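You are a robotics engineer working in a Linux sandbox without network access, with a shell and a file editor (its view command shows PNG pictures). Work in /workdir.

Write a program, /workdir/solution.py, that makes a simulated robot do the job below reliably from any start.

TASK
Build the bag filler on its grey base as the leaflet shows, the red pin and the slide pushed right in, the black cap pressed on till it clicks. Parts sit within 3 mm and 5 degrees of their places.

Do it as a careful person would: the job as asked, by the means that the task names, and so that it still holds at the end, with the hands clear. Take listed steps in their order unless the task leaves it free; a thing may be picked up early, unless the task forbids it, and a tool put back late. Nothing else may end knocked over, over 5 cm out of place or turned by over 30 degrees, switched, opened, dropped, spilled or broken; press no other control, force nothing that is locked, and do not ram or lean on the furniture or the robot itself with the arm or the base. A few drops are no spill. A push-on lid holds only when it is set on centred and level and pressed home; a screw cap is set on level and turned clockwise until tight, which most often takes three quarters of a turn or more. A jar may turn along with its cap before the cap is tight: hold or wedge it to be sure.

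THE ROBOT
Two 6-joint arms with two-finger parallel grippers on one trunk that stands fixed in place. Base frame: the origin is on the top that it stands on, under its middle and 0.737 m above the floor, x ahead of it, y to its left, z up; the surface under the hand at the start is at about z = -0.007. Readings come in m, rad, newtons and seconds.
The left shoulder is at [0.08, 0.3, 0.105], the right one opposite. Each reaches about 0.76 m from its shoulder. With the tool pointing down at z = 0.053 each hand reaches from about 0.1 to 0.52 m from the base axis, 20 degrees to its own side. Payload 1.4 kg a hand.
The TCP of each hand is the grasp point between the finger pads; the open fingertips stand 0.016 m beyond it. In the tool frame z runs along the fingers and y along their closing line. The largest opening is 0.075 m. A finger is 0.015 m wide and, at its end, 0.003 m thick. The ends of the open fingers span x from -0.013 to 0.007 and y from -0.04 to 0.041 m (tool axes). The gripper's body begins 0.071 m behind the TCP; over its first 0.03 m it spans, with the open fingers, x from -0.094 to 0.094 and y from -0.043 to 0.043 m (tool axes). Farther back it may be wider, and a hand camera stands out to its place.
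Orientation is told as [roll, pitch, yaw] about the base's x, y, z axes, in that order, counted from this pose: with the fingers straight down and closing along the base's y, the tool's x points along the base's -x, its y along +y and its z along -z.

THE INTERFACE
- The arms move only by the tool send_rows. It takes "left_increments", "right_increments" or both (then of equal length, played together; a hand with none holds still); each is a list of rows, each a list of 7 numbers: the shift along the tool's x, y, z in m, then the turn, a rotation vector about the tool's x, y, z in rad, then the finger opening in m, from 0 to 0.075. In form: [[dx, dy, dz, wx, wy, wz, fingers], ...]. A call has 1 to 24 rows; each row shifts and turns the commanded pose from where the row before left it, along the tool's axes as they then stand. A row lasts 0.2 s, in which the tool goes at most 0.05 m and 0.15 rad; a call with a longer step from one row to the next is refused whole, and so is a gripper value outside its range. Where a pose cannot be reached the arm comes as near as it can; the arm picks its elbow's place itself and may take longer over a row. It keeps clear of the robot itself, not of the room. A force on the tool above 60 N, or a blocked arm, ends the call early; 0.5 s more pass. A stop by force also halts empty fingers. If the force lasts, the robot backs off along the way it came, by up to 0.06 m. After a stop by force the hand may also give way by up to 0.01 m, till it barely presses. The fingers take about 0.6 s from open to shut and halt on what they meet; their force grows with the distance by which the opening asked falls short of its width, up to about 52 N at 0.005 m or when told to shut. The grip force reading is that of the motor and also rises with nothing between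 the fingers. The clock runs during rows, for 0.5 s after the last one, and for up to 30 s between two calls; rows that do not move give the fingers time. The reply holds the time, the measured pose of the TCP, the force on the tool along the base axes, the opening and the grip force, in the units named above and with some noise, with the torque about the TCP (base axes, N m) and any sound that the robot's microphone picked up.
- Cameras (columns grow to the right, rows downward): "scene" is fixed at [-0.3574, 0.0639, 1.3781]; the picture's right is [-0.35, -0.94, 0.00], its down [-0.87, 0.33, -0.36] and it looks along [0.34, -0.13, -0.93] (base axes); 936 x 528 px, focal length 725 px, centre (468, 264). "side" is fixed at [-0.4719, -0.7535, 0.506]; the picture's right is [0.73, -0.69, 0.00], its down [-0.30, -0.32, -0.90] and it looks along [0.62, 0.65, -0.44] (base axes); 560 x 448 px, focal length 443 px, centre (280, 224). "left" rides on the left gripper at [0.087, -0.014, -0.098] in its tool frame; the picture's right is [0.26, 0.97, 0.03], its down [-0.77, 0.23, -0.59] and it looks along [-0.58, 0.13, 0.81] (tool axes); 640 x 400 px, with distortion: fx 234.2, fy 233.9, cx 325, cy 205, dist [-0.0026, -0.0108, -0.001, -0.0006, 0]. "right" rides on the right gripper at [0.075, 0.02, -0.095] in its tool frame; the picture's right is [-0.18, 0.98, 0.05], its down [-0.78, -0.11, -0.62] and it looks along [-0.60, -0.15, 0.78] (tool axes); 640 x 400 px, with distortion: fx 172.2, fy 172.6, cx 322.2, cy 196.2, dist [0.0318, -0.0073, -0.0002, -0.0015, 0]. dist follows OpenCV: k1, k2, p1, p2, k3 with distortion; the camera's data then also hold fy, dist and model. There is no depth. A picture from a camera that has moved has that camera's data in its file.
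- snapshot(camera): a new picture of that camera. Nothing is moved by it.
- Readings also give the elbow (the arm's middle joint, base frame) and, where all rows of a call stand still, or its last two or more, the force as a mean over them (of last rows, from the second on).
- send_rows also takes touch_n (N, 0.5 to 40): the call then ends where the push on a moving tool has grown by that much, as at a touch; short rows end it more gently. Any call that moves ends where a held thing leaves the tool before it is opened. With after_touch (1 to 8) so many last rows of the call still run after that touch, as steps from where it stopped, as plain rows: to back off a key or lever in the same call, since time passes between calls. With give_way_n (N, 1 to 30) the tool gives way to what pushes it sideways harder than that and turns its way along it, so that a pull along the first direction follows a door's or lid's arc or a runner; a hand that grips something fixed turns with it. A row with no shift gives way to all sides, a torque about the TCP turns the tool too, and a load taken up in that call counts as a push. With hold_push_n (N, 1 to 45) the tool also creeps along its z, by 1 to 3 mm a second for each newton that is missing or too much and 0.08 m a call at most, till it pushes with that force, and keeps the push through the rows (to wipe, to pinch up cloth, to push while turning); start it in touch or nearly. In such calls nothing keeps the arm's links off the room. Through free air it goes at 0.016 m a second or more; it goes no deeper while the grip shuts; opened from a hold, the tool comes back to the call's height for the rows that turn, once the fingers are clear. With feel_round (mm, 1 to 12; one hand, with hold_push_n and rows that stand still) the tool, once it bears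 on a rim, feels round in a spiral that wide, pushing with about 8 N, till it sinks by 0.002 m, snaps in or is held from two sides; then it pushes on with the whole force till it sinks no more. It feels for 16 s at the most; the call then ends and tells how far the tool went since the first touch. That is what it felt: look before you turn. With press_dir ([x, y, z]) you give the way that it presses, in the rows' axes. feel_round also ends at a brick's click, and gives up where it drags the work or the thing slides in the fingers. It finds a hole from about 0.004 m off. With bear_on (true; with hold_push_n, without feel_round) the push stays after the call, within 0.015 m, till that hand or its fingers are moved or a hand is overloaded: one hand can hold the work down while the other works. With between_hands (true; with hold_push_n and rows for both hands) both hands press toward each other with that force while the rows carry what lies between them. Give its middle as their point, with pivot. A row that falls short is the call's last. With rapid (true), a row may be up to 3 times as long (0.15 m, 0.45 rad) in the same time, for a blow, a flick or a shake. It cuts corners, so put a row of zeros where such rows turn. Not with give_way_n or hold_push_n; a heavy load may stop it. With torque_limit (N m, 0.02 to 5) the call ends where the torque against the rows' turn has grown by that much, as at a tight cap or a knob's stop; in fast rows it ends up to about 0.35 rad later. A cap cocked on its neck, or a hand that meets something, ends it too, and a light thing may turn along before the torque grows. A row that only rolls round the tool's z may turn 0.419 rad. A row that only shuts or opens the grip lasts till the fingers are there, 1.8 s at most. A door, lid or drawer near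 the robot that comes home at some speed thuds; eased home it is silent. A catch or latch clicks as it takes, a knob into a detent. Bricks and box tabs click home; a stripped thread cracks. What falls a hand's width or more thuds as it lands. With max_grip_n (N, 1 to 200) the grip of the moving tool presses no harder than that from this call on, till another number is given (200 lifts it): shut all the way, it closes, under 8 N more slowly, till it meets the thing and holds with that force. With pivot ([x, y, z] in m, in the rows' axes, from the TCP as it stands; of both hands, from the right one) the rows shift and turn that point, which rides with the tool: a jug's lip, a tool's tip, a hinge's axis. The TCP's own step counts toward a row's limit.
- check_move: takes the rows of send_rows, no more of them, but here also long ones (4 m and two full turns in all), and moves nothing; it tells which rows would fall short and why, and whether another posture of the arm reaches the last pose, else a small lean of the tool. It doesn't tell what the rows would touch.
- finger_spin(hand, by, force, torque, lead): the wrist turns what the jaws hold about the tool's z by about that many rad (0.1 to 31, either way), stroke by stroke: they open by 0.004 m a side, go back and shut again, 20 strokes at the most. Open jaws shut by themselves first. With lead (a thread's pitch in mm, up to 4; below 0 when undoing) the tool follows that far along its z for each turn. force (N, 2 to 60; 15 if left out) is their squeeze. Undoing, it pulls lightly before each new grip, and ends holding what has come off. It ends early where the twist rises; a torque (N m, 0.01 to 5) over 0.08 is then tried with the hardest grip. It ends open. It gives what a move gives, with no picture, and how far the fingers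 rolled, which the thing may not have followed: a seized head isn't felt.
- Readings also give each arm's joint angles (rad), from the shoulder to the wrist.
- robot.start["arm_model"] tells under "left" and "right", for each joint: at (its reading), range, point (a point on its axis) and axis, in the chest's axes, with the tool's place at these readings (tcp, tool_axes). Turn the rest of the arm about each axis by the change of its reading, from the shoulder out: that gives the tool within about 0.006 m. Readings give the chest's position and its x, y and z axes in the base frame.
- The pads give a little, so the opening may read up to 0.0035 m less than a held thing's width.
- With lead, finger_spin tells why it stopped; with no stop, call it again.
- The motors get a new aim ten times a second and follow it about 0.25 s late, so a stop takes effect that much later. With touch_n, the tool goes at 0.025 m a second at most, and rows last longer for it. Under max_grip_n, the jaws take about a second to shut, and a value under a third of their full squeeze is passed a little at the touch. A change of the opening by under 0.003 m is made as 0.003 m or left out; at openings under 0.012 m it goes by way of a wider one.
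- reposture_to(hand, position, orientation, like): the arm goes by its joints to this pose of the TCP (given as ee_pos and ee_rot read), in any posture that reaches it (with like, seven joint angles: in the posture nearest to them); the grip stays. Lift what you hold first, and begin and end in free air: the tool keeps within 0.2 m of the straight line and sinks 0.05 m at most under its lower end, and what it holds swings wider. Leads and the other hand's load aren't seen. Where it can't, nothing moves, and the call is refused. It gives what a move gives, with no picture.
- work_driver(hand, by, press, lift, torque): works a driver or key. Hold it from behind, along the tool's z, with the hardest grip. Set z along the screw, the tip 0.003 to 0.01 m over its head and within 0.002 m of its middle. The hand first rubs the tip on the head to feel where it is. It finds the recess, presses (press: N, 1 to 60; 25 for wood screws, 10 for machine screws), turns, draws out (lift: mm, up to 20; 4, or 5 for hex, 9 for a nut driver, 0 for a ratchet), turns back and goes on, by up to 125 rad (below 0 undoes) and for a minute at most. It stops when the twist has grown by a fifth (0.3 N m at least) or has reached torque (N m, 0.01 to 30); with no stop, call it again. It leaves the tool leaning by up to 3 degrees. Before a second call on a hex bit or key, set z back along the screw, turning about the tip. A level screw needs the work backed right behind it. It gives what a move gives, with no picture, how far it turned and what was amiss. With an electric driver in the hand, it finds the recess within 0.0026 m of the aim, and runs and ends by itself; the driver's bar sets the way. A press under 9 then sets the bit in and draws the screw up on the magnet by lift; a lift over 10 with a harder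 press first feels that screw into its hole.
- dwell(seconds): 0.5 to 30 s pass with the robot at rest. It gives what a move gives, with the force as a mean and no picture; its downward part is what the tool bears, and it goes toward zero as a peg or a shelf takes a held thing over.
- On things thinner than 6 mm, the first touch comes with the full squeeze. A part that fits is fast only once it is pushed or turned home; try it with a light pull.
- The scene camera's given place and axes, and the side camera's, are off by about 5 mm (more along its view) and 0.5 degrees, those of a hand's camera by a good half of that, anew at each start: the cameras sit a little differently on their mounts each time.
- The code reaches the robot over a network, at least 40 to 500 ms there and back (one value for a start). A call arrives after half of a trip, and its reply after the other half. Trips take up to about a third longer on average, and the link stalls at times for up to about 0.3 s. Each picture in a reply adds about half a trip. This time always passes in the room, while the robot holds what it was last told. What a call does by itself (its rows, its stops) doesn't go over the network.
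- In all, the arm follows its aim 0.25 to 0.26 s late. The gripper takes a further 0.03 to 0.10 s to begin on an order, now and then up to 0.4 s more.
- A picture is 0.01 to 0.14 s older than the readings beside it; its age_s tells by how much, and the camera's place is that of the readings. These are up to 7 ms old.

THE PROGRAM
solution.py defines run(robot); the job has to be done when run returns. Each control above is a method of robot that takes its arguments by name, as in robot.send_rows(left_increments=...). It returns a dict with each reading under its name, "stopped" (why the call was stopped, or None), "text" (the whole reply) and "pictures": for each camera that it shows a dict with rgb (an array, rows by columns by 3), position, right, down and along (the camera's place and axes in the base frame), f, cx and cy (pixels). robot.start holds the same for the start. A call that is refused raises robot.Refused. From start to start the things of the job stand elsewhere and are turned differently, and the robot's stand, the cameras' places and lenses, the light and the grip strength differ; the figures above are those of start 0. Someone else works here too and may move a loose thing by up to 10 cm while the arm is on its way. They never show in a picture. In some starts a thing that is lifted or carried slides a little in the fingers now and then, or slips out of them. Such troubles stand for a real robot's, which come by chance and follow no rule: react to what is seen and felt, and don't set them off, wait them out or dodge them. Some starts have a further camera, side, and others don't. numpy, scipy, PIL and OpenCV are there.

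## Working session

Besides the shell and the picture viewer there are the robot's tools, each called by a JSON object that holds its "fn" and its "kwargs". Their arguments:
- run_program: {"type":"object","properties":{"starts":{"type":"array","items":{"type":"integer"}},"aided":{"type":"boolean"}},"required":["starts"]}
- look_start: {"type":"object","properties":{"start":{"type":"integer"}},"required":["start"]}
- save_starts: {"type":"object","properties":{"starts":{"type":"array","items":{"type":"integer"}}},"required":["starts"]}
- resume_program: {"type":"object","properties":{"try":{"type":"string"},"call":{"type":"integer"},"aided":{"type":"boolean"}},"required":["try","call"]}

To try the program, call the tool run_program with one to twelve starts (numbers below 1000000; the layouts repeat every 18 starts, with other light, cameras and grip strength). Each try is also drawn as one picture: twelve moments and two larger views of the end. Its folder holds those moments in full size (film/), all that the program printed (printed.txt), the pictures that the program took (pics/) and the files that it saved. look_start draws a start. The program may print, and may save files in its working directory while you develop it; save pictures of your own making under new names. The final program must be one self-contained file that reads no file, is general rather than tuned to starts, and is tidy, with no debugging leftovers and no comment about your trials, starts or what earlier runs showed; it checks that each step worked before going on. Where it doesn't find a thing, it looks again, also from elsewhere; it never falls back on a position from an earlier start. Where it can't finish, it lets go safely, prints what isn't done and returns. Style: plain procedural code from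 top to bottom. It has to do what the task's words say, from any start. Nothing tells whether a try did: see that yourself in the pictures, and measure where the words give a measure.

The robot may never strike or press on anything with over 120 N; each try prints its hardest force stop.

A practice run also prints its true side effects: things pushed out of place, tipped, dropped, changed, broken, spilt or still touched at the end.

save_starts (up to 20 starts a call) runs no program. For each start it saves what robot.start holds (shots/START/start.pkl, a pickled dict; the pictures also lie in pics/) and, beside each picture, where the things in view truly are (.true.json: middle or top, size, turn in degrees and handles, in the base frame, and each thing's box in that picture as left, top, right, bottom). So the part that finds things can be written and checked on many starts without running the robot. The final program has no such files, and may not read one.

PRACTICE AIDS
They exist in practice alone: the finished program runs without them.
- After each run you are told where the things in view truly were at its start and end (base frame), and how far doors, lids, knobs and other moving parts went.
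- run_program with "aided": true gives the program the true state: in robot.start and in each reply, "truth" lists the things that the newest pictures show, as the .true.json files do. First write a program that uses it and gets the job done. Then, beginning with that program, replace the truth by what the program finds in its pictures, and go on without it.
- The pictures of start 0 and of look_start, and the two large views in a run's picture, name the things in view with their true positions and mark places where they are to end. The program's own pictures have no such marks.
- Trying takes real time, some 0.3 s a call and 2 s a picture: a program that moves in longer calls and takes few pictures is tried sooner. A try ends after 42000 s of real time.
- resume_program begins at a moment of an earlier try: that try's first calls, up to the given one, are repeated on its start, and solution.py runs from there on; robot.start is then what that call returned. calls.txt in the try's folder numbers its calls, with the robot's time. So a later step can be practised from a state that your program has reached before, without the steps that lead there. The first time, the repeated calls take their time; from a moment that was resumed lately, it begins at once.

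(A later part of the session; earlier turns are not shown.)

```bash
cd /workdir/dev; wc -l p*.py; cat p0_head.py p3_arm.py p3a_cam.py p4_world.py
```

```text
    10 p0_head.py
   198 p10_find.py
   133 p10b_survey.py
   342 p11_steps.py
    56 p12_main.py
   193 p1_solids.py
    82 p2_parts.py
    60 p3_arm.py
    50 p3a_cam.py
   157 p4_world.py
   152 p5_fit.py
   139 p6_room.py
   176 p7_move.py
    82 p8_look.py
   201 p9_grips.py
  2031 total
"""Builds the bag filler: dish, column, pin, head, cap, spout, slide, cover, hopper and lid, in the leaflet's order."""
import cv2
import numpy as np
from scipy.sparse.csgraph import dijkstra
from scipy.spatial import ConvexHull, cKDTree
from scipy.spatial.transform import Rotation

MM = 0.001


# ---------------------------------------------------------------- the arms
# Joints, from the shoulder: swing, shoulder, elbow, wrist pitch, wrist yaw, roll. All functions take batches.

HANDS = {"left": 1.0, "right": -1.0}
OTHER = {"left": "right", "right": "left"}
LOWEST = np.array([-2.55, -1.0, -1.53, -1.53, -1.53, -2.05])
HIGHEST = np.array([2.55, 2.05, 1.48, 1.53, 1.53, 2.05])
AXES = (2, 1, 1, 1, 2, 0)
LINKS = np.array([[0, 0, 0], [0.02, 0, 0], [0, 0, 0.264], [0.245, 0, 0.06], [0.074, 0, 0], [0, 0, 0]])
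TOOL = pose_of([[0, 0, 1], [0, 1, 0], [-1, 0, 0]], [0.1663, 0, -0.044])


def shoulder(hand):
    return np.array([0.06, 0.3 * HANDS[hand], 0.105])


def link_poses(hand, joints):
    """Poses of the six links and of the tool."""
    poses = [shift(shoulder(hand))]
    for link, axis, angle in zip(LINKS, AXES, np.moveaxis(joints, -1, 0)):
        step = np.tile(shift(link), np.shape(angle) + (1, 1))
        i, j = (axis + 1) % 3, (axis + 2) % 3
        step[..., i, i] = step[..., j, j] = np.cos(angle)
        step[..., j, i], step[..., i, j] = np.sin(angle), -np.sin(angle)
        poses.append(poses[-1] @ step)
    return poses[1:] + [poses[-1] @ TOOL]


def tool_pose(hand, joints):
    return link_poses(hand, joints)[-1]


def joints_for(hand, poses):
    """Joint angles that give these tool poses, elbow up; nan where the arm is too short."""
    last = poses @ inv(TOOL)
    x, y, z = np.moveaxis(last[..., :3, 3] - shoulder(hand), -1, 0)
    swing = np.arctan2(y, x)
    cos, sin = np.cos(swing)[..., None], np.sin(swing)[..., None]
    ahead, across = cos * last[..., 0, :] + sin * last[..., 1, :], cos * last[..., 1, :] - sin * last[..., 0, :]
    pitch = (np.arctan2(-last[..., 2, 0], ahead[..., 0]) + 1.6) % (2 * np.pi) - 1.6
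    r, z = np.hypot(x, y) - 0.02 - 0.074 * np.cos(pitch), z + 0.074 * np.sin(pitch)
    upper, lower = LINKS[2, 2], np.linalg.norm(LINKS[3])
    with np.errstate(invalid="ignore"):
        bend = np.arccos((r * r + z * z - upper ** 2 - lower ** 2) / (2 * upper * lower))
    lean = np.arctan2(r, z) - np.arctan2(lower * np.sin(bend), upper + lower * np.cos(bend))
    elbow = bend - np.arctan2(LINKS[3, 0], LINKS[3, 2])
    return np.stack([swing, lean, elbow, pitch - lean - elbow, np.arcsin(np.clip(across[..., 0], -1, 1)),
                     np.arctan2(-across[..., 2], across[..., 1])], -1)


def joint_room(joints):
    """How far the joint nearest to an end of its range is from it."""
    return np.nan_to_num(np.minimum(joints - LOWEST, HIGHEST - joints).min(-1), nan=-1.0)


def read_pose(reply, hand):
    axes = Rotation.from_euler("xyz", reply[hand + "_ee_rot"]).as_matrix() @ np.diag([-1, 1, -1])
    return pose_of(axes, reply[hand + "_ee_pos"])


# ---------------------------------------------------------------- pictures

def blurred(image, width):
    return cv2.GaussianBlur(image, (0, 0), width)


def view_of(picture):
    """A picture with its lens and the pose of its camera as reported."""
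    axes = np.array([picture["right"], picture["down"], picture["along"]], float).T
    rgb = picture["rgb"].astype(np.float32)
    return {"rgb": rgb, "tone": np.sqrt(blurred(rgb, 0.6) + 8) * 8,
            "pose": pose_of(Rotation.from_matrix(axes).as_matrix(), picture["position"]),
            "f": np.array([picture["f"], picture.get("fy", picture["f"])]),
            "centre": np.array([picture["cx"], picture["cy"]]) - 0.5, "dist": picture.get("dist", np.zeros(5))}


def project(view, points):
    """Pixels of points given in the camera's frame."""
    k1, k2, p1, p2, k3 = view["dist"]
    depth = np.maximum(points[..., 2], 1e-4)
    x, y = points[..., 0] / depth, points[..., 1] / depth
    r2 = np.minimum(x * x + y * y, 1.3 * float(np.sum((view["centre"] / view["f"]) ** 2)))
    gain = 1 + r2 * (k1 + r2 * (k2 + r2 * k3))
    bent = np.stack([x * gain + 2 * p1 * x * y + p2 * (r2 + 2 * x * x),
                     y * gain + 2 * p2 * x * y + p1 * (r2 + 2 * y * y)], -1)
    return bent * view["f"] + view["centre"]


def in_picture(view, pixels, border=3):
    return np.all((pixels > border) & (pixels < np.array(view["rgb"].shape[1::-1]) - 1 - border), -1)


def sample(image, pixels):
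    pixels = np.clip(pixels, -9999, 9999).astype(np.float32)
    return cv2.remap(image, pixels[..., 0], pixels[..., 1], cv2.INTER_CUBIC, borderMode=cv2.BORDER_REPLICATE)


def edge_offsets(view, pixels, normals, span):
    """Along each normal: the offsets, in pixels, of the edges in the picture, and their strengths from 0 to 1."""
    steps = np.arange(-span - 1, span + 1.01, 0.5)
    along = normals[:, ::-1] * [1, -1]
    colours = sum(sample(view["tone"], (pixels + side * along)[:, None] + steps[:, None] * normals[:, None])
                  for side in (-1.2, 0, 1.2)) / 3
    slope = np.linalg.norm(colours[:, 2:] - colours[:, :-2], axis=2)
    left, middle, right = slope[:, :-2], slope[:, 1:-1], slope[:, 2:]
    peak = (middle > left) & (middle >= right)
    offsets = steps[2:-2] + 0.25 * np.clip((left - right) / np.minimum(left - 2 * middle + right, -1e-6), -1, 1)
    return offsets, peak * middle ** 2 / (middle ** 2 + 3.0 ** 2)


# ---------------------------------------------------------------- what is believed about the world
# Every thing and camera has a pose in its parent's frame. Each arm has a fixed error and a changing play in every
# joint. One Kalman filter holds the errors of all these, six numbers each.

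ARM_ERRORS = [hand + kind for hand in HANDS for kind in (" error", " play")]
NODES = ARM_ERRORS + ["left camera", "right camera", "scene camera", "table"] + list(BODY)
SLOT = {name: slice(6 * i, 6 * i + 6) for i, name in enumerate(NODES)}
JOINT_ERROR = np.radians([0.4, 0.4, 0.4, 2.0, 2.5, 3.5])
JOINT_PLAY = np.radians([0.1, 0.1, 0.12, 0.35, 0.35, 0.35])
ASIDE = np.array([0.0, 0.0, -5.0])


def spread(x, y, z, about_x, about_y, about_z):
    """Standard deviations given in mm and degrees."""
    return np.r_[np.array([x, y, z]) * MM, np.radians([about_x, about_y, about_z])]


def new_world(robot):
    world = {"robot": robot, "parent": {}, "value": {}, "cov": np.zeros((6 * len(NODES),) * 2), "read": {},
             "aim": {}, "opening": {}, "jaws": {}, "mount": {}, "built": ["base"], "doubtful": {"base", *PARTS},
             "clicks": 0, "dice": np.random.default_rng(0)}
    for hand in HANDS:
        world["read"][hand] = world["aim"][hand] = read_pose(robot.start, hand)
        world["jaws"][hand] = 0.075
        world["opening"][hand] = robot.start[hand + "_opening"]
        world["mount"][hand] = inv(world["read"][hand]) @ view_of(robot.start["pictures"][hand])["pose"]
        believe(world, hand + " error", None, np.zeros(6), JOINT_ERROR)
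        believe(world, hand + " play", None, np.zeros(6), JOINT_PLAY)
        believe(world, hand + " camera", hand, world["mount"][hand], spread(3.5, 2.5, 3.5, 0.3, 0.3, 0.3))
    believe(world, "scene camera", None, view_of(robot.start["pictures"]["scene"])["pose"], spread(5, 5, 9, .5, .5, .5))
    believe(world, "table", None, shift(0, 0, -0.005), spread(0, 0, 5, 0, 0, 0))
    for name in BODY:
        believe(world, name, "table", shift(ASIDE + (0.3, 0, 0)), np.zeros(6))
    return world


def believe(world, name, parent, value, deviations):
    """Sets a belief anew, apart from all others."""
    world["parent"][name], world["value"][name] = parent, value
    world["cov"][SLOT[name], :] = world["cov"][:, SLOT[name]] = 0
    world["cov"][SLOT[name], SLOT[name]] = np.diag(deviations ** 2)


def doubt(world, name, deviations, about=None):
    """Makes a belief less sure, along its parent's axes; turns are about its origin or a point of the parent."""
    lever = np.eye(6)
    if about is not None:
        lever[:3, 3:] = np.cross(np.eye(3), world["value"][name][:3, 3] - about).T
    world["cov"][SLOT[name], SLOT[name]] += lever @ np.diag(deviations ** 2) @ lever.T


def joint_error(world, hand):
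    return world["value"][hand + " error"] + world["value"][hand + " play"]


def true_joints(world, hand):
    return joints_for(hand, world["read"][hand]) + joint_error(world, hand)


def where(world, name):
    """The pose of a thing, camera or hand in the robot's base frame."""
    if name is None:
        return np.eye(4)
    if name in HANDS:
        return tool_pose(name, true_joints(world, name))
    return where(world, world["parent"][name]) @ world["value"][name]


def influence(world, name):
    """How each error of the filter moves the named pose: rows of velocity at the origin, then of spin."""
    if name in HANDS:
        result = np.zeros((6, len(world["cov"])))
        links = link_poses(name, true_joints(world, name))
        screws = np.array([np.r_[np.cross(p[:3, 3], p[:3, axis]), p[:3, axis]] for p, axis in zip(links, AXES)]).T
        result[:, SLOT[name + " error"]] = result[:, SLOT[name + " play"]] = screws
        return result
    if name is None:
        return np.zeros((6, len(world["cov"])))
    result = influence(world, world["parent"][name])
    result[:, SLOT[name]] = own_influence(world, name)
    return result


def own_influence(world, name):
    axes, origin = where(world, world["parent"][name])[:3, :3], where(world, name)[:3, 3]
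    return np.block([[axes, np.cross(origin, axes.T).T], [np.zeros((3, 3)), axes]])


def corrected(world, step):
    """A copy of the world with its errors changed by the step."""
    values = {name: value + step[SLOT[name]] if name in ARM_ERRORS else nudged(value, step[SLOT[name]])
              for name, value in world["value"].items()}
    return {**world, "value": values}


def attach(world, name, parent):
    """Makes a thing ride on another parent from now on, where it is and as surely as that is known."""
    pose, relative = where(world, name), influence(world, name) - influence(world, parent)
    world["parent"][name], world["value"][name] = parent, inv(where(world, parent)) @ pose
    change = np.eye(len(world["cov"]))
    change[SLOT[name]] = np.linalg.solve(own_influence(world, name), relative)
    world["cov"] = change @ world["cov"] @ change.T


def learn(world, rows, misses, deviations):
    """Takes in that combinations (rows) of the filter's errors amount to the misses."""
    gain = world["cov"] @ rows.T @ np.linalg.inv(rows @ world["cov"] @ rows.T + np.diag(np.square(deviations)))
    world["value"] = corrected(world, gain @ misses)["value"]
    world["cov"] = world["cov"] - gain @ rows @ world["cov"]


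def errors_of(name):
    """The rows that pick out a thing's own six errors."""
    return np.eye(6 * len(NODES))[SLOT[name]]


def note_hand(world, hand, pose):
    """Takes in a new reading of the hand's pose. The play in its joints is forgotten as they move."""
    moved = np.abs(joints_for(hand, pose) - joints_for(hand, world["read"][hand])).max()
    kept, slot = np.exp(-moved / 0.6), SLOT[hand + " play"]
    world["read"][hand] = pose
    world["value"][hand + " play"] = world["value"][hand + " play"] * kept
    world["cov"][slot, :] *= kept
    world["cov"][:, slot] *= kept
    doubt(world, hand + " play", JOINT_PLAY * np.sqrt(1 - kept ** 2))


def at_readings(world, read):
    """A copy of the world, with the hands at these readings."""
    other = {**world, **{key: world[key].copy() for key in ("value", "parent", "cov", "read")}}
    for hand in HANDS:
        note_hand(other, hand, read[hand])
    return other


def forget(world, name):
    """Sets a thing, with all that rides on it, aside: far under the spot where it last was."""
    believe(world, name, "table", shift(where(world, name)[:3, 3] * [1, 1, 0] + ASIDE), np.zeros(6))


def known(world, name):
    return where(world, name)[2, 3] > ASIDE[2] / 2


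def placed(world, leave_out=()):
    """All things whose place is known, as (body, pose)."""
    return [(BODY[name], where(world, name)) for name in BODY if known(world, name) and name not in leave_out]


def gripper(pose, opening):
    return [(FINGER[side], pose @ shift(0, side * opening / 2, 0)) for side in FINGER] + [(PALM, pose)]


def arm_links(world, hand):
    return list(zip(ARM_LINKS, link_poses(hand, true_joints(world, hand))))
```

```bash
cd /workdir/dev; cat p5_fit.py p6_room.py
```

```text
# ---------------------------------------------------------------- fitting known shapes to a picture

def blockers(world, view):
    """Everything that may hide a thing from this camera, as (body, pose)."""
    things = placed(world) + STAND
    for hand in HANDS:
        things += gripper(where(world, hand), world["opening"][hand])
        links = arm_links(world, hand) + [(CAMERA, where(world, hand + " camera"))]
        things += links[:2] if view["camera"] == hand + " camera" else links
    return things


def visible_edges(view, camera, body, pose, things, most=400):
    """The body's edge points and tangents, in its own frame, that the camera sees past the things."""
    points, tangents, outward = all_edges(body, apply(inv(pose), camera[:3, 3]))
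    pixels = project(view, apply(inv(camera) @ pose, points))
    seen = in_picture(view, pixels)
    seen[seen] = unhidden(camera[:3, 3], apply(pose, points[seen] + 0.25 * MM * outward[seen]), things)
    keep = np.flatnonzero(seen)[np.sort(np.unique(pixels[seen] // 1.5, axis=0, return_index=True)[1])]
    keep = keep[::len(keep) // most + 1]
    return points[keep], tangents[keep]


def edge_pixels(view, camera, pose, points, tangents):
    """Pixels and normals of edge points, and how far a small motion of the body shifts each along its normal."""
    outer = apply(pose, points)
    pixels = project(view, apply(inv(camera), outer))
    rates = (project(view, apply(inv(camera), outer[:, None] + 1e-5 * np.eye(3))) - pixels[:, None]) / 1e-5
    normals = unit(np.einsum("nk,nkj->nj", tangents @ pose[:3, :3].T, rates))[:, ::-1] * [1, -1]
    across = np.einsum("nkj,nj->nk", rates, normals)
    return pixels, normals, np.hstack([across, np.cross(outer, across)])


def nearest_edges(view, pixels, normals, width):
    """The offset of the best edge near each point, and a weight from 0 to 1."""
    offsets, strength = edge_offsets(view, pixels, normals, int(2.5 * width) + 1)
    weights = strength * np.exp(-0.5 * (offsets / width) ** 2)
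    best = np.arange(len(pixels)), weights.argmax(1)
    return offsets[best], weights[best]


def edge_directions(tone, blur):
    """A picture of the edges' directions as doubled angles, of length near 1 on a clear edge."""
    tone = blurred(tone, 0.7)
    dx, dy = cv2.Sobel(tone, -1, 1, 0) / 8, cv2.Sobel(tone, -1, 0, 1) / 8
    xx, xy, yy = (dx * dx).sum(2), (dx * dy).sum(2), (dy * dy).sum(2)
    return blurred(np.dstack([xx - yy, 2 * xy]) / (xx + yy + 5)[..., None], blur)


def edge_agreement(directions, pixels, normals):
    """How well the picture's edges run along the given ones, for each set of pixels."""
    found = cv2.remap(directions, pixels.astype(np.float32), None, cv2.INTER_NEAREST)
    doubled = np.stack([normals[:, 0] ** 2 - normals[:, 1] ** 2, 2 * normals[:, 0] * normals[:, 1]], -1)
    return found.reshape(len(found), -1) @ doubled.ravel().astype(np.float32) / len(normals)


def first_guesses(world, view, pieces, count):
    """Tries the pieces, as one rigid whole, all over the range that the filter allows; gives the best steps."""
    camera = where(world, view["camera"])
    outer = np.vstack([apply(where(world, name) @ offset, points) for name, offset, points, _ in pieces])
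    found = [edge_pixels(view, camera, where(world, name) @ offset, *edges) for name, offset, *edges in pieces]
    some = slice(None, None, len(outer) // 160 + 1)
    outer, normals, rows = outer[some], np.vstack([f[1] for f in found])[some], np.vstack([f[2] for f in found])[some]
    relative = influence(world, pieces[0][0]) - influence(world, view["camera"])
    variances, modes = np.linalg.eigh(relative @ world["cov"] @ relative.T)
    modes = modes * np.sqrt(np.maximum(variances, 1e-14))
    sizes, mix = np.linalg.eigh((rows @ modes).T @ (rows @ modes) / len(rows))
    modes, sizes = modes @ mix, np.sqrt(np.maximum(sizes, 1e-9))
    spacing = 1.3
    while np.prod(2 * np.floor(3.3 * sizes / spacing) + 1) > 40000:
        spacing *= 1.1
    grid = np.stack(np.meshgrid(*[np.arange(-(3.3 * s // spacing), 3.3 * s // spacing + 1) * spacing / s
                                  for s in sizes]), -1).reshape(-1, 6)
    grid = grid[np.linalg.norm(grid, axis=1) < 3.5]
    twists = grid @ modes.T
    moved = outer + twists[:, None, :3] + np.cross(twists[:, None, 3:], outer)
    pixels = project(view, apply(inv(camera), moved).astype(np.float32))
    scores = edge_agreement(edge_directions(view["tone"], 0.55 * spacing), pixels, normals)
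    scores = scores - 0.004 * (grid ** 2).sum(1)
    to_step = world["cov"] @ relative.T @ np.linalg.pinv(relative @ world["cov"] @ relative.T, 1e-10)
    steps = []
    while len(steps) < count and np.isfinite(scores.max()):
        steps.append(to_step @ twists[scores.argmax()])
        scores[np.linalg.norm((grid - grid[scores.argmax()]) * sizes, axis=1) < max(2.5, 1.5 * spacing)] = -np.inf
    return steps, spacing


def settle_fit(world, view, pieces, step, widths):
    """Draws the pieces' edges onto the picture's. Gives the step, what it tells, and each piece's edge weights."""
    for width in widths:
        trial = corrected(world, step)
        camera, on_camera = where(trial, view["camera"]), influence(trial, view["camera"])
        information, pull, matches = 0, 0, []
        for name, offset, points, tangents in pieces:
            pixels, normals, rows = edge_pixels(view, camera, where(trial, name) @ offset, points, tangents)
            offsets, weights = nearest_edges(view, pixels, normals, width)
            matches.append(weights)
            weighted = rows.T * weights * min(1.0, 40 / len(points)) / 0.5 ** 2
            relative = influence(trial, name) - on_camera
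            information = information + relative.T @ (weighted @ rows) @ relative
            pull = pull + relative.T @ (weighted @ offsets)
        after = np.linalg.solve(np.eye(len(step)) + world["cov"] @ information, world["cov"])
        step = after @ (pull + information @ step)
    return step, (after + after.T) / 2, matches


def edge_pieces(world, view, shapes):
    """The visible edges of shapes given as (name of what carries it, offset from that, body)."""
    camera, things = where(world, view["camera"]), blockers(world, view)
    pieces = [(name, offset, *visible_edges(view, camera, body, where(world, name) @ offset, things))
              for name, offset, body in shapes]
    return [piece for piece in pieces if len(piece[2]) >= 12]


def match_of(weights):
    """The mean weight of the edges, drawn toward that of a chance fit where they are few."""
    return np.concatenate(weights + [np.full(15, 0.35)]).mean()


def fit(world, view, shapes):
    """Fits the shapes to the picture. Gives how well their edges match, from 0 to 1, and the world with that fit."""
    pieces = edge_pieces(world, view, shapes)
    if not pieces:
        return 0.0, world
    steps, spacing = first_guesses(world, view, pieces, 4)
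    inverse, tried = np.linalg.pinv(world["cov"], 1e-11, hermitian=True), []
    for step in steps:
        pieces = edge_pieces(corrected(world, step), view, shapes)
        if pieces:
            step, _, matches = settle_fit(world, view, pieces, step, [1.3 * spacing, spacing, 1.3, 1.0, 1.0])
            tried.append((match_of(matches) - 0.004 * step @ inverse @ step, step))
    step = max(tried, key=lambda t: t[0])[1] if tried else steps[0]
    pieces = edge_pieces(corrected(world, step), view, shapes)
    if not pieces:
        return 0.0, world
    step, cov, matches = settle_fit(world, view, pieces, step, [1.0] * 4)
    return match_of(matches), {**corrected(world, step), "cov": cov}


def shapes_of(names):
    return [(name, np.eye(4), BODY[name]) for name in names]


def fit_fingers(world, view, hand):
    """Finds how the hand's camera sits, from the fingers that it sees."""
    shapes = [(hand, shift(0, side * world["opening"][hand] / 2, 0), FINGER[side]) for side in FINGER]
    match, fitted = fit(world, view, shapes)
    if match > 0.55:
        world.update(fitted)
    return match


# ---------------------------------------------------------------- room to move

def balls(radius, centres):
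    return np.c_[np.array(centres, float), np.full(len(centres), radius)] * MM


LINK_BALLS = {1: balls(52, [(0, 0, z) for z in range(130, 280, 45)]),
              2: balls(48, [(x, 0, 55) for x in range(0, 250, 49)]),
              3: balls(46, [(35, 0, 10), (74, 0, 0), (74, 0, 50), (20, 0, 45)])}
PALM_BALLS = np.vstack([balls(20, [(x, y, -71) for x in (-80, -56, -32, -8) for y in (-27, 0, 27)]),
                        balls(36, [(-44, 0, z) for z in (-105, -130, -155)])])
BAY = solid([box(-900, -500, -900, 500, -50, 900), box(-900, 1200, 105, 500, -50, 900),
             box(590, 1200, -125, 105, -50, 280)], plain=True, spacing=100)
TABLE = solid([box(-2000, 2000, -2000, 2000, -500, 0)], plain=True, spacing=500)


def hand_balls(world, hand, opening):
    """Balls that cover the gripper and its camera, in the tool's frame."""
    camera = apply(world["mount"][hand], np.array([(-4, 6, -18), (-4, 6, -3)]) * MM) / MM
    fingers = [FINGER[side]["skin"] / MM + [0, side * opening / MM / 2, 0] for side in FINGER]
    stalk = np.linspace(camera[0], (-11, 0, -135), 8)[1:]
    return np.vstack([PALM_BALLS, balls(16, camera), balls(11, stalk), balls(0, np.vstack(fingers))])


def held_by(world, hand):
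    return next((name for name in BODY if world["parent"][name] == hand), None)


def surroundings(world, leave_out=()):
    """All that stands still, as (body, pose). The side wall of the leaflet's bay lies beyond all things."""
    things = placed(world, list(leave_out) + [held_by(world, hand) for hand in HANDS]) + STAND
    if known(world, "leaflet"):
        bay = where(world, "leaflet")
        middles = [apply(pose, body["middle"]) for body, pose in things]
        things.append((BAY, bay @ shift(min(0.0, apply(inv(bay), middles)[:, 0].min() + 0.41), 0, 0)))
    return things + [(TABLE, where(world, "table"))]


def other_arm(world, hand):
    other = OTHER[hand]
    held = held_by(world, other)
    return (gripper(where(world, other), world["opening"][other]) + arm_links(world, other)
            + [(CAMERA, where(world, other + " camera"))] + ([(BODY[held], where(world, held))] if held else []))


def gaps(things, points, radii, far=0.05):
    """For each set of balls, the least gap to the things, up to far."""
    flat, reach = points.reshape(-1, 3), np.broadcast_to(radii, points.shape[:-1]).ravel()
    result, squares = np.full(len(flat), far), np.einsum("ij,ij->i", flat, flat)
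    for body, pose in things:
        middle = apply(pose, body["middle"])
        near = np.flatnonzero(squares - 2 * flat @ middle + middle @ middle < (body["radius"] + reach + far) ** 2)
        if len(near):
            result[near] = np.minimum(result[near], distance(body, apply(inv(pose), flat[near])) - reach[near])
    return result.reshape(points.shape[:-1]).min(-1)


def floor_of(world):
    """The height that the hands keep over: that of the tallest thing whose place is in doubt."""
    tops = [BODY[name]["corners"][:, 2].max() for name in world["doubtful"]]
    if "base" in world["doubtful"]:
        tops += [apply(inv(where(world, "base")) @ where(world, name), BODY[name]["corners"])[:, 2].max() for name in world["built"]]
    return where(world, "table")[2, 3] + max(tops, default=0.0)


def shoulder_room(world, hand, joints, carried):
    """For each row of joint angles, the least gap between the balls and the zones round the arms' feet and shoulders
    that the robot keeps out of. Each zone is what lies within a radius of a box."""
    links = link_poses(hand, joints - joint_error(world, hand))
    zones = [(links[0], (8, 0, -3), (0, 27, 0), 41), (links[1], (0, 0, 22), (0, 0, 22), 51),
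             (links[1], (0, 0, 132), (0, 0, 132), 42), (shift(shoulder(OTHER[hand])), (0, 0, 0), (15, 15, 0), 55)]
    zones += [(shift(shoulder(side)), (0, 0, -63), (11, 85, 0), 35) for side in HANDS]
    result = np.inf
    for pose, middle, half, radius in zones:
        beyond = np.maximum(np.abs(apply(inv(pose) @ links[-1], carried[:, :3]) / MM - middle) - half, 0)
        result = np.minimum(result, (np.sqrt(np.einsum("...i,...i", beyond, beyond)) - radius) * MM - carried[:, 3])
    return result.min(1)


def room(world, hand, joints, carried, things, floor=-np.inf):
    """For each row of joint angles, the least gap between the things and the arm with the balls that it carries."""
    links = link_poses(hand, joints)
    ends = apply(links[-1], carried[:, :3])
    points = np.concatenate([ends] + [apply(links[i], b[:, :3]) for i, b in LINK_BALLS.items()], 1)
    radii = np.concatenate([carried[:, 3]] + [b[:, 3] for b in LINK_BALLS.values()])
    return np.min([gaps(things, points, radii), shoulder_room(world, hand, joints, carried),
                   (ends[..., 2] - carried[:, 3]).min(1) - floor], 0)


def carried_by(world, hand, opening):
    carried, held = hand_balls(world, hand, opening), held_by(world, hand)
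    if held:
        carried = np.vstack([carried, balls(0, apply(world["value"][held], BODY[held]["skin"]) / MM)])
    return carried


def densely(start, end, step=0.02):
    return np.linspace(start, end, int(np.abs(end - start).max() / step) + 2)


def route(world, hand, goal, opening):
    """Corners of a free way, in joint angles, from where the arm is to the goal; None if none is found."""
    ends = np.array([true_joints(world, hand), goal])
    carried = carried_by(world, hand, max(opening, world["opening"][hand]))
    things, floor = surroundings(world) + other_arm(world, hand), floor_of(world) + 0.02
    tight, places = room(world, hand, ends, carried, things, floor) - 1.5 * MM, tool_pose(hand, ends)[:, :3, 3]

    def free(joints):
        away = np.linalg.norm(tool_pose(hand, joints)[:, None, :3, 3] - places, axis=2)
        return room(world, hand, joints, carried, things, floor) > np.minimum((tight + 0.12 * away).min(1), 0.018)

    if room(world, hand, ends, carried, things)[1] < -2.5 * MM:
        return None
    if free(densely(*ends, 0.04)).all():
        return ends
    for width in (0.5, 1.0, 1.5):
        share = np.clip(world["dice"].uniform(-0.4, 1.4, (160, 1)), 0, 1)
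        detour = world["dice"].normal([0, -0.3, -0.15, 0.1, 0, 0], [0.2, 0.3, 0.3, 0.3, 0.2, 0.2], (160, 6))
        nodes = ends[0] + share * (ends[1] - ends[0]) + width * detour * world["dice"].uniform(0.3, 1, (160, 1))
        nodes = nodes[joint_room(nodes - joint_error(world, hand)) > 0.05]
        nodes = np.vstack([ends, nodes[free(nodes)]])
        lengths, checked = np.linalg.norm((nodes[:, None] - nodes) * [1, 1, 1, .6, .6, .3], axis=2) ** 1.3 + 0.1, set()
        for _ in range(120):
            before = dijkstra(lengths, indices=1, return_predecessors=True)[1]
            way = [0]
            while before[way[-1]] >= 0:
                way.append(before[way[-1]])
            if way[-1] != 1:
                break
            for a, b in zip(way, way[1:]):
                if (a, b) not in checked and not free(densely(nodes[a], nodes[b], 0.04)).all():
                    lengths[a, b] = lengths[b, a] = np.inf
                    break
                checked.add((a, b))
            else:
                return nodes[way]
    return None
```

```bash
cd /workdir/dev; cat p7_move.py p8_look.py
```

```text
# ---------------------------------------------------------------- moving

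PARKED = np.array([0.0, -0.6, 0.2, 1.4, 0.0, 0.0])
LOOKOUT = np.array([0.0, -0.2, 0.0, 1.47, 0.0, 0.0])
HIGH = 0.22
STIFFNESS = np.array([80.0, 80, 80, 10, 10, 10])
MOST_SAG = spread(12, 12, 15, 4.5, 4.5, 4.5)
SHAKE = np.radians([0.4, 0.8, -0.8, 0.8, -0.5, 0.5])
FADING = np.array([1.6, 1.3, 1.1, 0.9, 0.7, 0.5, 0.3, 0])


def take_in(world, reply):
    world["reply"] = reply
    world["clicks"] += any(sound in reply["text"] for sound in ("snap", "click"))
    for hand in HANDS:
        note_hand(world, hand, read_pose(reply, hand))
        world["opening"][hand] = reply[hand + "_opening"]


def check_holds(world):
    """Raises RuntimeError where fingers have shut on nothing because their part has slipped out."""
    for hand in HANDS:
        name = held_by(world, hand)
        if name and world["opening"][hand] < 0.5 * world["held width"]:
            forget(world, name)
            world["doubtful"].add(name)
            raise RuntimeError(f"the {name} has slipped out of the fingers")


def torques_for(hand, joints, point, forces):
    """The joint torques that make a point of the tool press with the forces."""
    links = link_poses(hand, joints)
    points = (links[-1][..., :3, :3] @ point[..., None])[..., 0] + links[-1][..., :3, 3]
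    return np.stack([(np.cross(p[..., :3, axis], points - p[..., :3, 3]) * forces).sum(-1) for p, axis in zip(links, AXES)], -1)


def aims_for(world, hand, joints, leads=0.0):
    """The poses to command for true joint angles, with these leads and the one that bears the held part."""
    held = held_by(world, hand)
    middle = apply(world["value"][held], BODY[held]["skin"].mean(0)) if held else np.zeros(3)
    leads = leads + torques_for(hand, joints, middle, UP * WEIGHT.get(held, 0)) / STIFFNESS
    return tool_pose(hand, np.clip(joints - joint_error(world, hand) + leads, LOWEST, HIGHEST))


def shaking(sizes):
    """Leads that go to and fro from row to row, which keeps the joints from sticking."""
    return np.outer(sizes * (-1.0) ** np.arange(len(sizes)), SHAKE)


def sag(world, hand):
    """How far the commanded pose lies beyond the one that should hold the hand where it is."""
    return between(aims_for(world, hand, true_joints(world, hand)), world["aim"][hand])


def row_lengths(steps):
    return np.maximum(np.linalg.norm(steps[:, :3], axis=1) / 0.045, np.linalg.norm(steps[:, 3:], axis=1) / 0.135)


def send(world, hand, aims, **options):
    """Commands the poses, one a row, with further rows where a step is too long. Gives what was amiss, or None."""
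    before = np.concatenate([world["aim"][hand][None], aims[:-1]])
    steps = between(before, aims)
    counts = (row_lengths(steps) / 1.05).astype(int) + 1
    aims = np.concatenate([nudged(pose, step * np.arange(1, count + 1)[:, None] / count)
                           for pose, step, count in zip(before, steps, counts)])
    for first in range(0, len(aims), 24):
        poses = np.concatenate([world["aim"][hand][None], aims[first:first + 24]])
        rows = np.c_[between(np.eye(4), inv(poses[:-1]) @ poses[1:]), np.full(len(poses) - 1, world["jaws"][hand])]
        reply = world["robot"].send_rows(**{hand + "_increments": rows.tolist()}, **options)
        take_in(world, reply)
        amiss = reply["stopped"] or ("out of reach" if "out of reach" in reply["text"] else None)
        world["aim"][hand] = world["read"][hand] if amiss else poses[-1]
        check_holds(world)
        if amiss:
            return amiss
    return None


def paced(world, hand, legs, pace):
    """The poses to command, row by row, for legs that are dense lists of true joint angles. Rests between legs."""
    aims, last = [], world["aim"][hand]
    for leg in legs:
        poses = np.concatenate([last[None], aims_for(world, hand, leg)])
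        steps = between(poses[:-1], poses[1:])
        lengths = row_lengths(steps)
        ends = np.cumsum(lengths + 1e-9)
        stops = np.linspace(0, ends[-1], int(ends[-1] / pace) + 2)[1:]
        index = np.minimum(np.searchsorted(ends, stops), len(ends) - 1)
        share = 1 - (ends[index] - stops) / (lengths[index] + 1e-9)
        aims += [last] * bool(aims) + list(nudged(poses[index], steps[index] * share[:, None]))
        last = aims[-1]
    return np.array(aims)


def straight(hand, start, end):
    """Joint angles along the straight way between two tool poses."""
    return joints_for(hand, nudged(start, np.linspace(0, 1, 25)[1:, None] * between(start, end)))


def reachable(world, hand, joints, spare=0.0):
    return joint_room(joints - joint_error(world, hand)) > spare


def missed_by(world, hand, pose):
    """How far the hand is from the pose, with a degree counted as a millimetre and a half."""
    miss = between(where(world, hand), pose)
    return np.linalg.norm(miss * [1, 1, 1, 0.085, 0.085, 0.085])


def glide(world, hand, pose, within=1.5 * MM, pace=0.5):
    """Goes straight to the pose and settles there with a fading shake, making up for the sag. Tells whether it is there.

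    The commanded pose is then reckoned without that sag, so that later moves make up for it too."""
    ahead = np.zeros(6)
    for count in range(1, 5):
        leg = straight(hand, where(world, hand), pose)
        if not reachable(world, hand, leg).all():
            return False
        aims = np.concatenate([paced(world, hand, [leg], pace), aims_for(world, hand, leg[-1], shaking(FADING))])
        if send(world, hand, nudged(aims, ahead)):
            return False
        ahead += (np.clip(sag(world, hand), -MOST_SAG, MOST_SAG) - ahead) / np.sqrt(count)
        if missed_by(world, hand, pose) < within + MM * (count - 1):
            world["aim"][hand] = nudged(world["aim"][hand], -ahead)
            return True
    return False


def travel(world, hand, goal, opening=None):
    """Takes the arm round all obstacles to the joint angles. Tells whether it got there."""
    world["jaws"][hand] = world["jaws"][hand] if opening is None else opening
    for _ in range(3):
        if (np.abs(sag(world, hand)) > MOST_SAG).any():
            world["aim"][hand] = nudged(world["aim"][hand], -sag(world, hand))
        corners = route(world, hand, goal, world["jaws"][hand])
        if corners is not None:
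            legs = [densely(a, b) for a, b in zip(corners, corners[1:])]
            if not send(world, hand, paced(world, hand, legs, 1.0)):
                return True
    return False


def rise(world, hand):
    """Lifts the hand straight up over all loose things; it leans outward as far as the wrist needs."""
    start, joints = where(world, hand), true_joints(world, hand)
    lean = max(0.0, joints[1:4].sum() - 1.22) * np.array([np.sin(joints[0]), -np.cos(joints[0]), 0])
    return start[2, 3] > HIGH or glide(world, hand, nudged(start, np.r_[0, 0, HIGH - start[2, 3], lean]), 0.02)


def park(world, hand, names=()):
    """Folds the arm and swings it out of the other one's way to the work and to these things. Tells whether it did."""
    now = true_joints(world, hand)
    options = PARKED + np.outer(np.arange(-6, 7) * 0.3, np.eye(6)[0])
    busy = np.vstack([np.linspace(shoulder(OTHER[hand]), where(world, name)[:3, 3], 6) for name in ("base", *names)])
    nearest = np.linalg.norm((tool_pose(hand, options)[:, None, :3, 3] - busy)[..., :2], axis=2).min(1)
    free = room(world, hand, options, carried_by(world, hand, 0.075), surroundings(world) + other_arm(world, hand))
    costs = 15 * np.maximum(0.33 - nearest, 0) + 200 * np.maximum(0.03 - free, 0) + 0.2 * np.abs(options[:, 0] - now[0])
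    return any(np.abs(now - goal).max() < 0.1 or travel(world, hand, goal) for goal in options[np.argsort(costs)[:3]])


def set_jaws(world, hand, opening, **options):
    world["jaws"][hand] = opening
    send(world, hand, world["aim"][hand][None], **options)


def exert(world, hand, poses, forces=np.zeros(3), point=np.zeros(3), shake=0.0):
    """Commands true tool poses, one a row, with the lead that makes a point of the tool press with the forces.

    Gives what was amiss, or None."""
    joints = joints_for(hand, np.array(poses))
    if np.isnan(joints).any():
        return "out of reach"
    leads = torques_for(hand, joints, point, forces) / STIFFNESS + shaking(shake * np.ones(len(poses)))
    return send(world, hand, aims_for(world, hand, joints, leads))


# ---------------------------------------------------------------- looking

SHINY = ("dish", "cover")


def see(world, camera):
    view = {**view_of(world["robot"].snapshot(camera=camera)["pictures"][camera]), "camera": camera + " camera"}
    if camera in HANDS:
        note_hand(world, camera, view["pose"] @ inv(world["mount"][camera]))
    return {**view, "read": dict(world["read"])}


def unsure(world, name, slack, moved=np.zeros(3), about=None):
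    """A copy of the world in which the thing has moved so far along its parent's axes, give or take the slack."""
    changed = at_readings(world, world["read"])
    changed["value"][name] = shift(moved) @ world["value"][name]
    doubt(changed, name, slack, about)
    return changed


def recognise(world, views, names, others=()):
    """Corrects the beliefs by the pictures if they show these things about where they should be. Tells whether.

    The others are worlds in which something has moved; one of them wins where it fits clearly better."""
    results, enough = [], 0.43 if names[0] in SHINY else 0.48
    for fitted in [world, *others]:
        matches = []
        for view in views:
            match, after = fit(at_readings(fitted, view["read"]), view, shapes_of(names))
            matches.append(max(match, 0.3))
            fitted = after if match >= enough - 0.07 else fitted
        results.append((max(matches) >= enough, np.mean(matches) - 0.05 * bool(results), fitted))
    seen, _, fitted = max(results, key=lambda result: result[:2])
    if seen:
        world.update(at_readings(fitted, world["read"]))
    return seen


def see_work(world, view):
    """Finds what is built so far, which may have been shifted. Tells whether the picture shows it."""
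    return recognise(world, [view], world["built"], [unsure(world, "base", spread(far, far, 0, 0, 0, 3)) for far in (6, 32)])


def viewpoint(world, hand, points, sides, far, avoid):
    """Joint angles from which the camera sees the points well, from about so far off toward one of the sides.

    Gives their cost too, which is inf where there are none."""
    dice, target, count = world["dice"], points.mean(0), 6000
    joints = dice.uniform([0, 0, 0, 0.1, -1.3, -1.7], [0, 0, 0, 1.9, 1.3, 1.7], (count, 6))
    joints[:, 0] = np.arctan2(*(target - shoulder(hand))[1::-1])
    axes, mount = tool_pose(hand, joints)[:, :3, :3], world["value"][hand + " camera"]
    rays = axes @ mount[:3, :3] @ unit(np.array([0, -0.3, 1]))
    spans = far * np.exp(dice.uniform(-0.15, 1.0, count))
    joints = joints_for(hand, pose_of(axes, target - rays * spans[:, None] - axes @ mount[:3, 3]))
    costs = (8 * (1 - (-rays @ unit(np.array(sides, float)).T).max(1)) + 3 * np.abs(np.log(spans / far))
             + 0.12 * np.abs(joints - true_joints(world, hand)).sum(1))
    order = np.flatnonzero(reachable(world, hand, joints, 0.08))
    order, best = order[np.argsort(costs[order])], []
    things = surroundings(world) + other_arm(world, hand)
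    while len(order) and len(best) < 30:
        some, order = order[:200], order[200:]
        best += list(some[room(world, hand, joints[some], carried_by(world, hand, 0.075), things + avoid, floor_of(world)) > 0.025][:40])
    for i in best:
        tool = tool_pose(hand, joints[i])
        eye = (tool @ mount)[:3, 3]
        costs[i] += 5 * (1 - unhidden(eye, points + 0.02 * unit(eye - points), things + gripper(tool, 0.075)).mean())
    return min([(costs[i], joints[i]) for i in best], key=lambda pair: pair[0], default=(np.inf, None))


def outline_of(world, name):
    return apply(where(world, name), thinned(BODY[name]["skin"], BODY[name]["radius"] / 2))


def look_at(world, hands, points, sides, far, avoid=()):
    """A picture of the points by whichever of these hands is empty and can take it best, or None."""
    options = [(*viewpoint(world, hand, points, sides, far, list(avoid)), hand) for hand in hands if not held_by(world, hand)]
    for cost, joints, hand in sorted(options, key=lambda option: option[0]):
        if np.isfinite(cost) and travel(world, hand, joints, 0.075):
            return see(world, hand)
    return None
```

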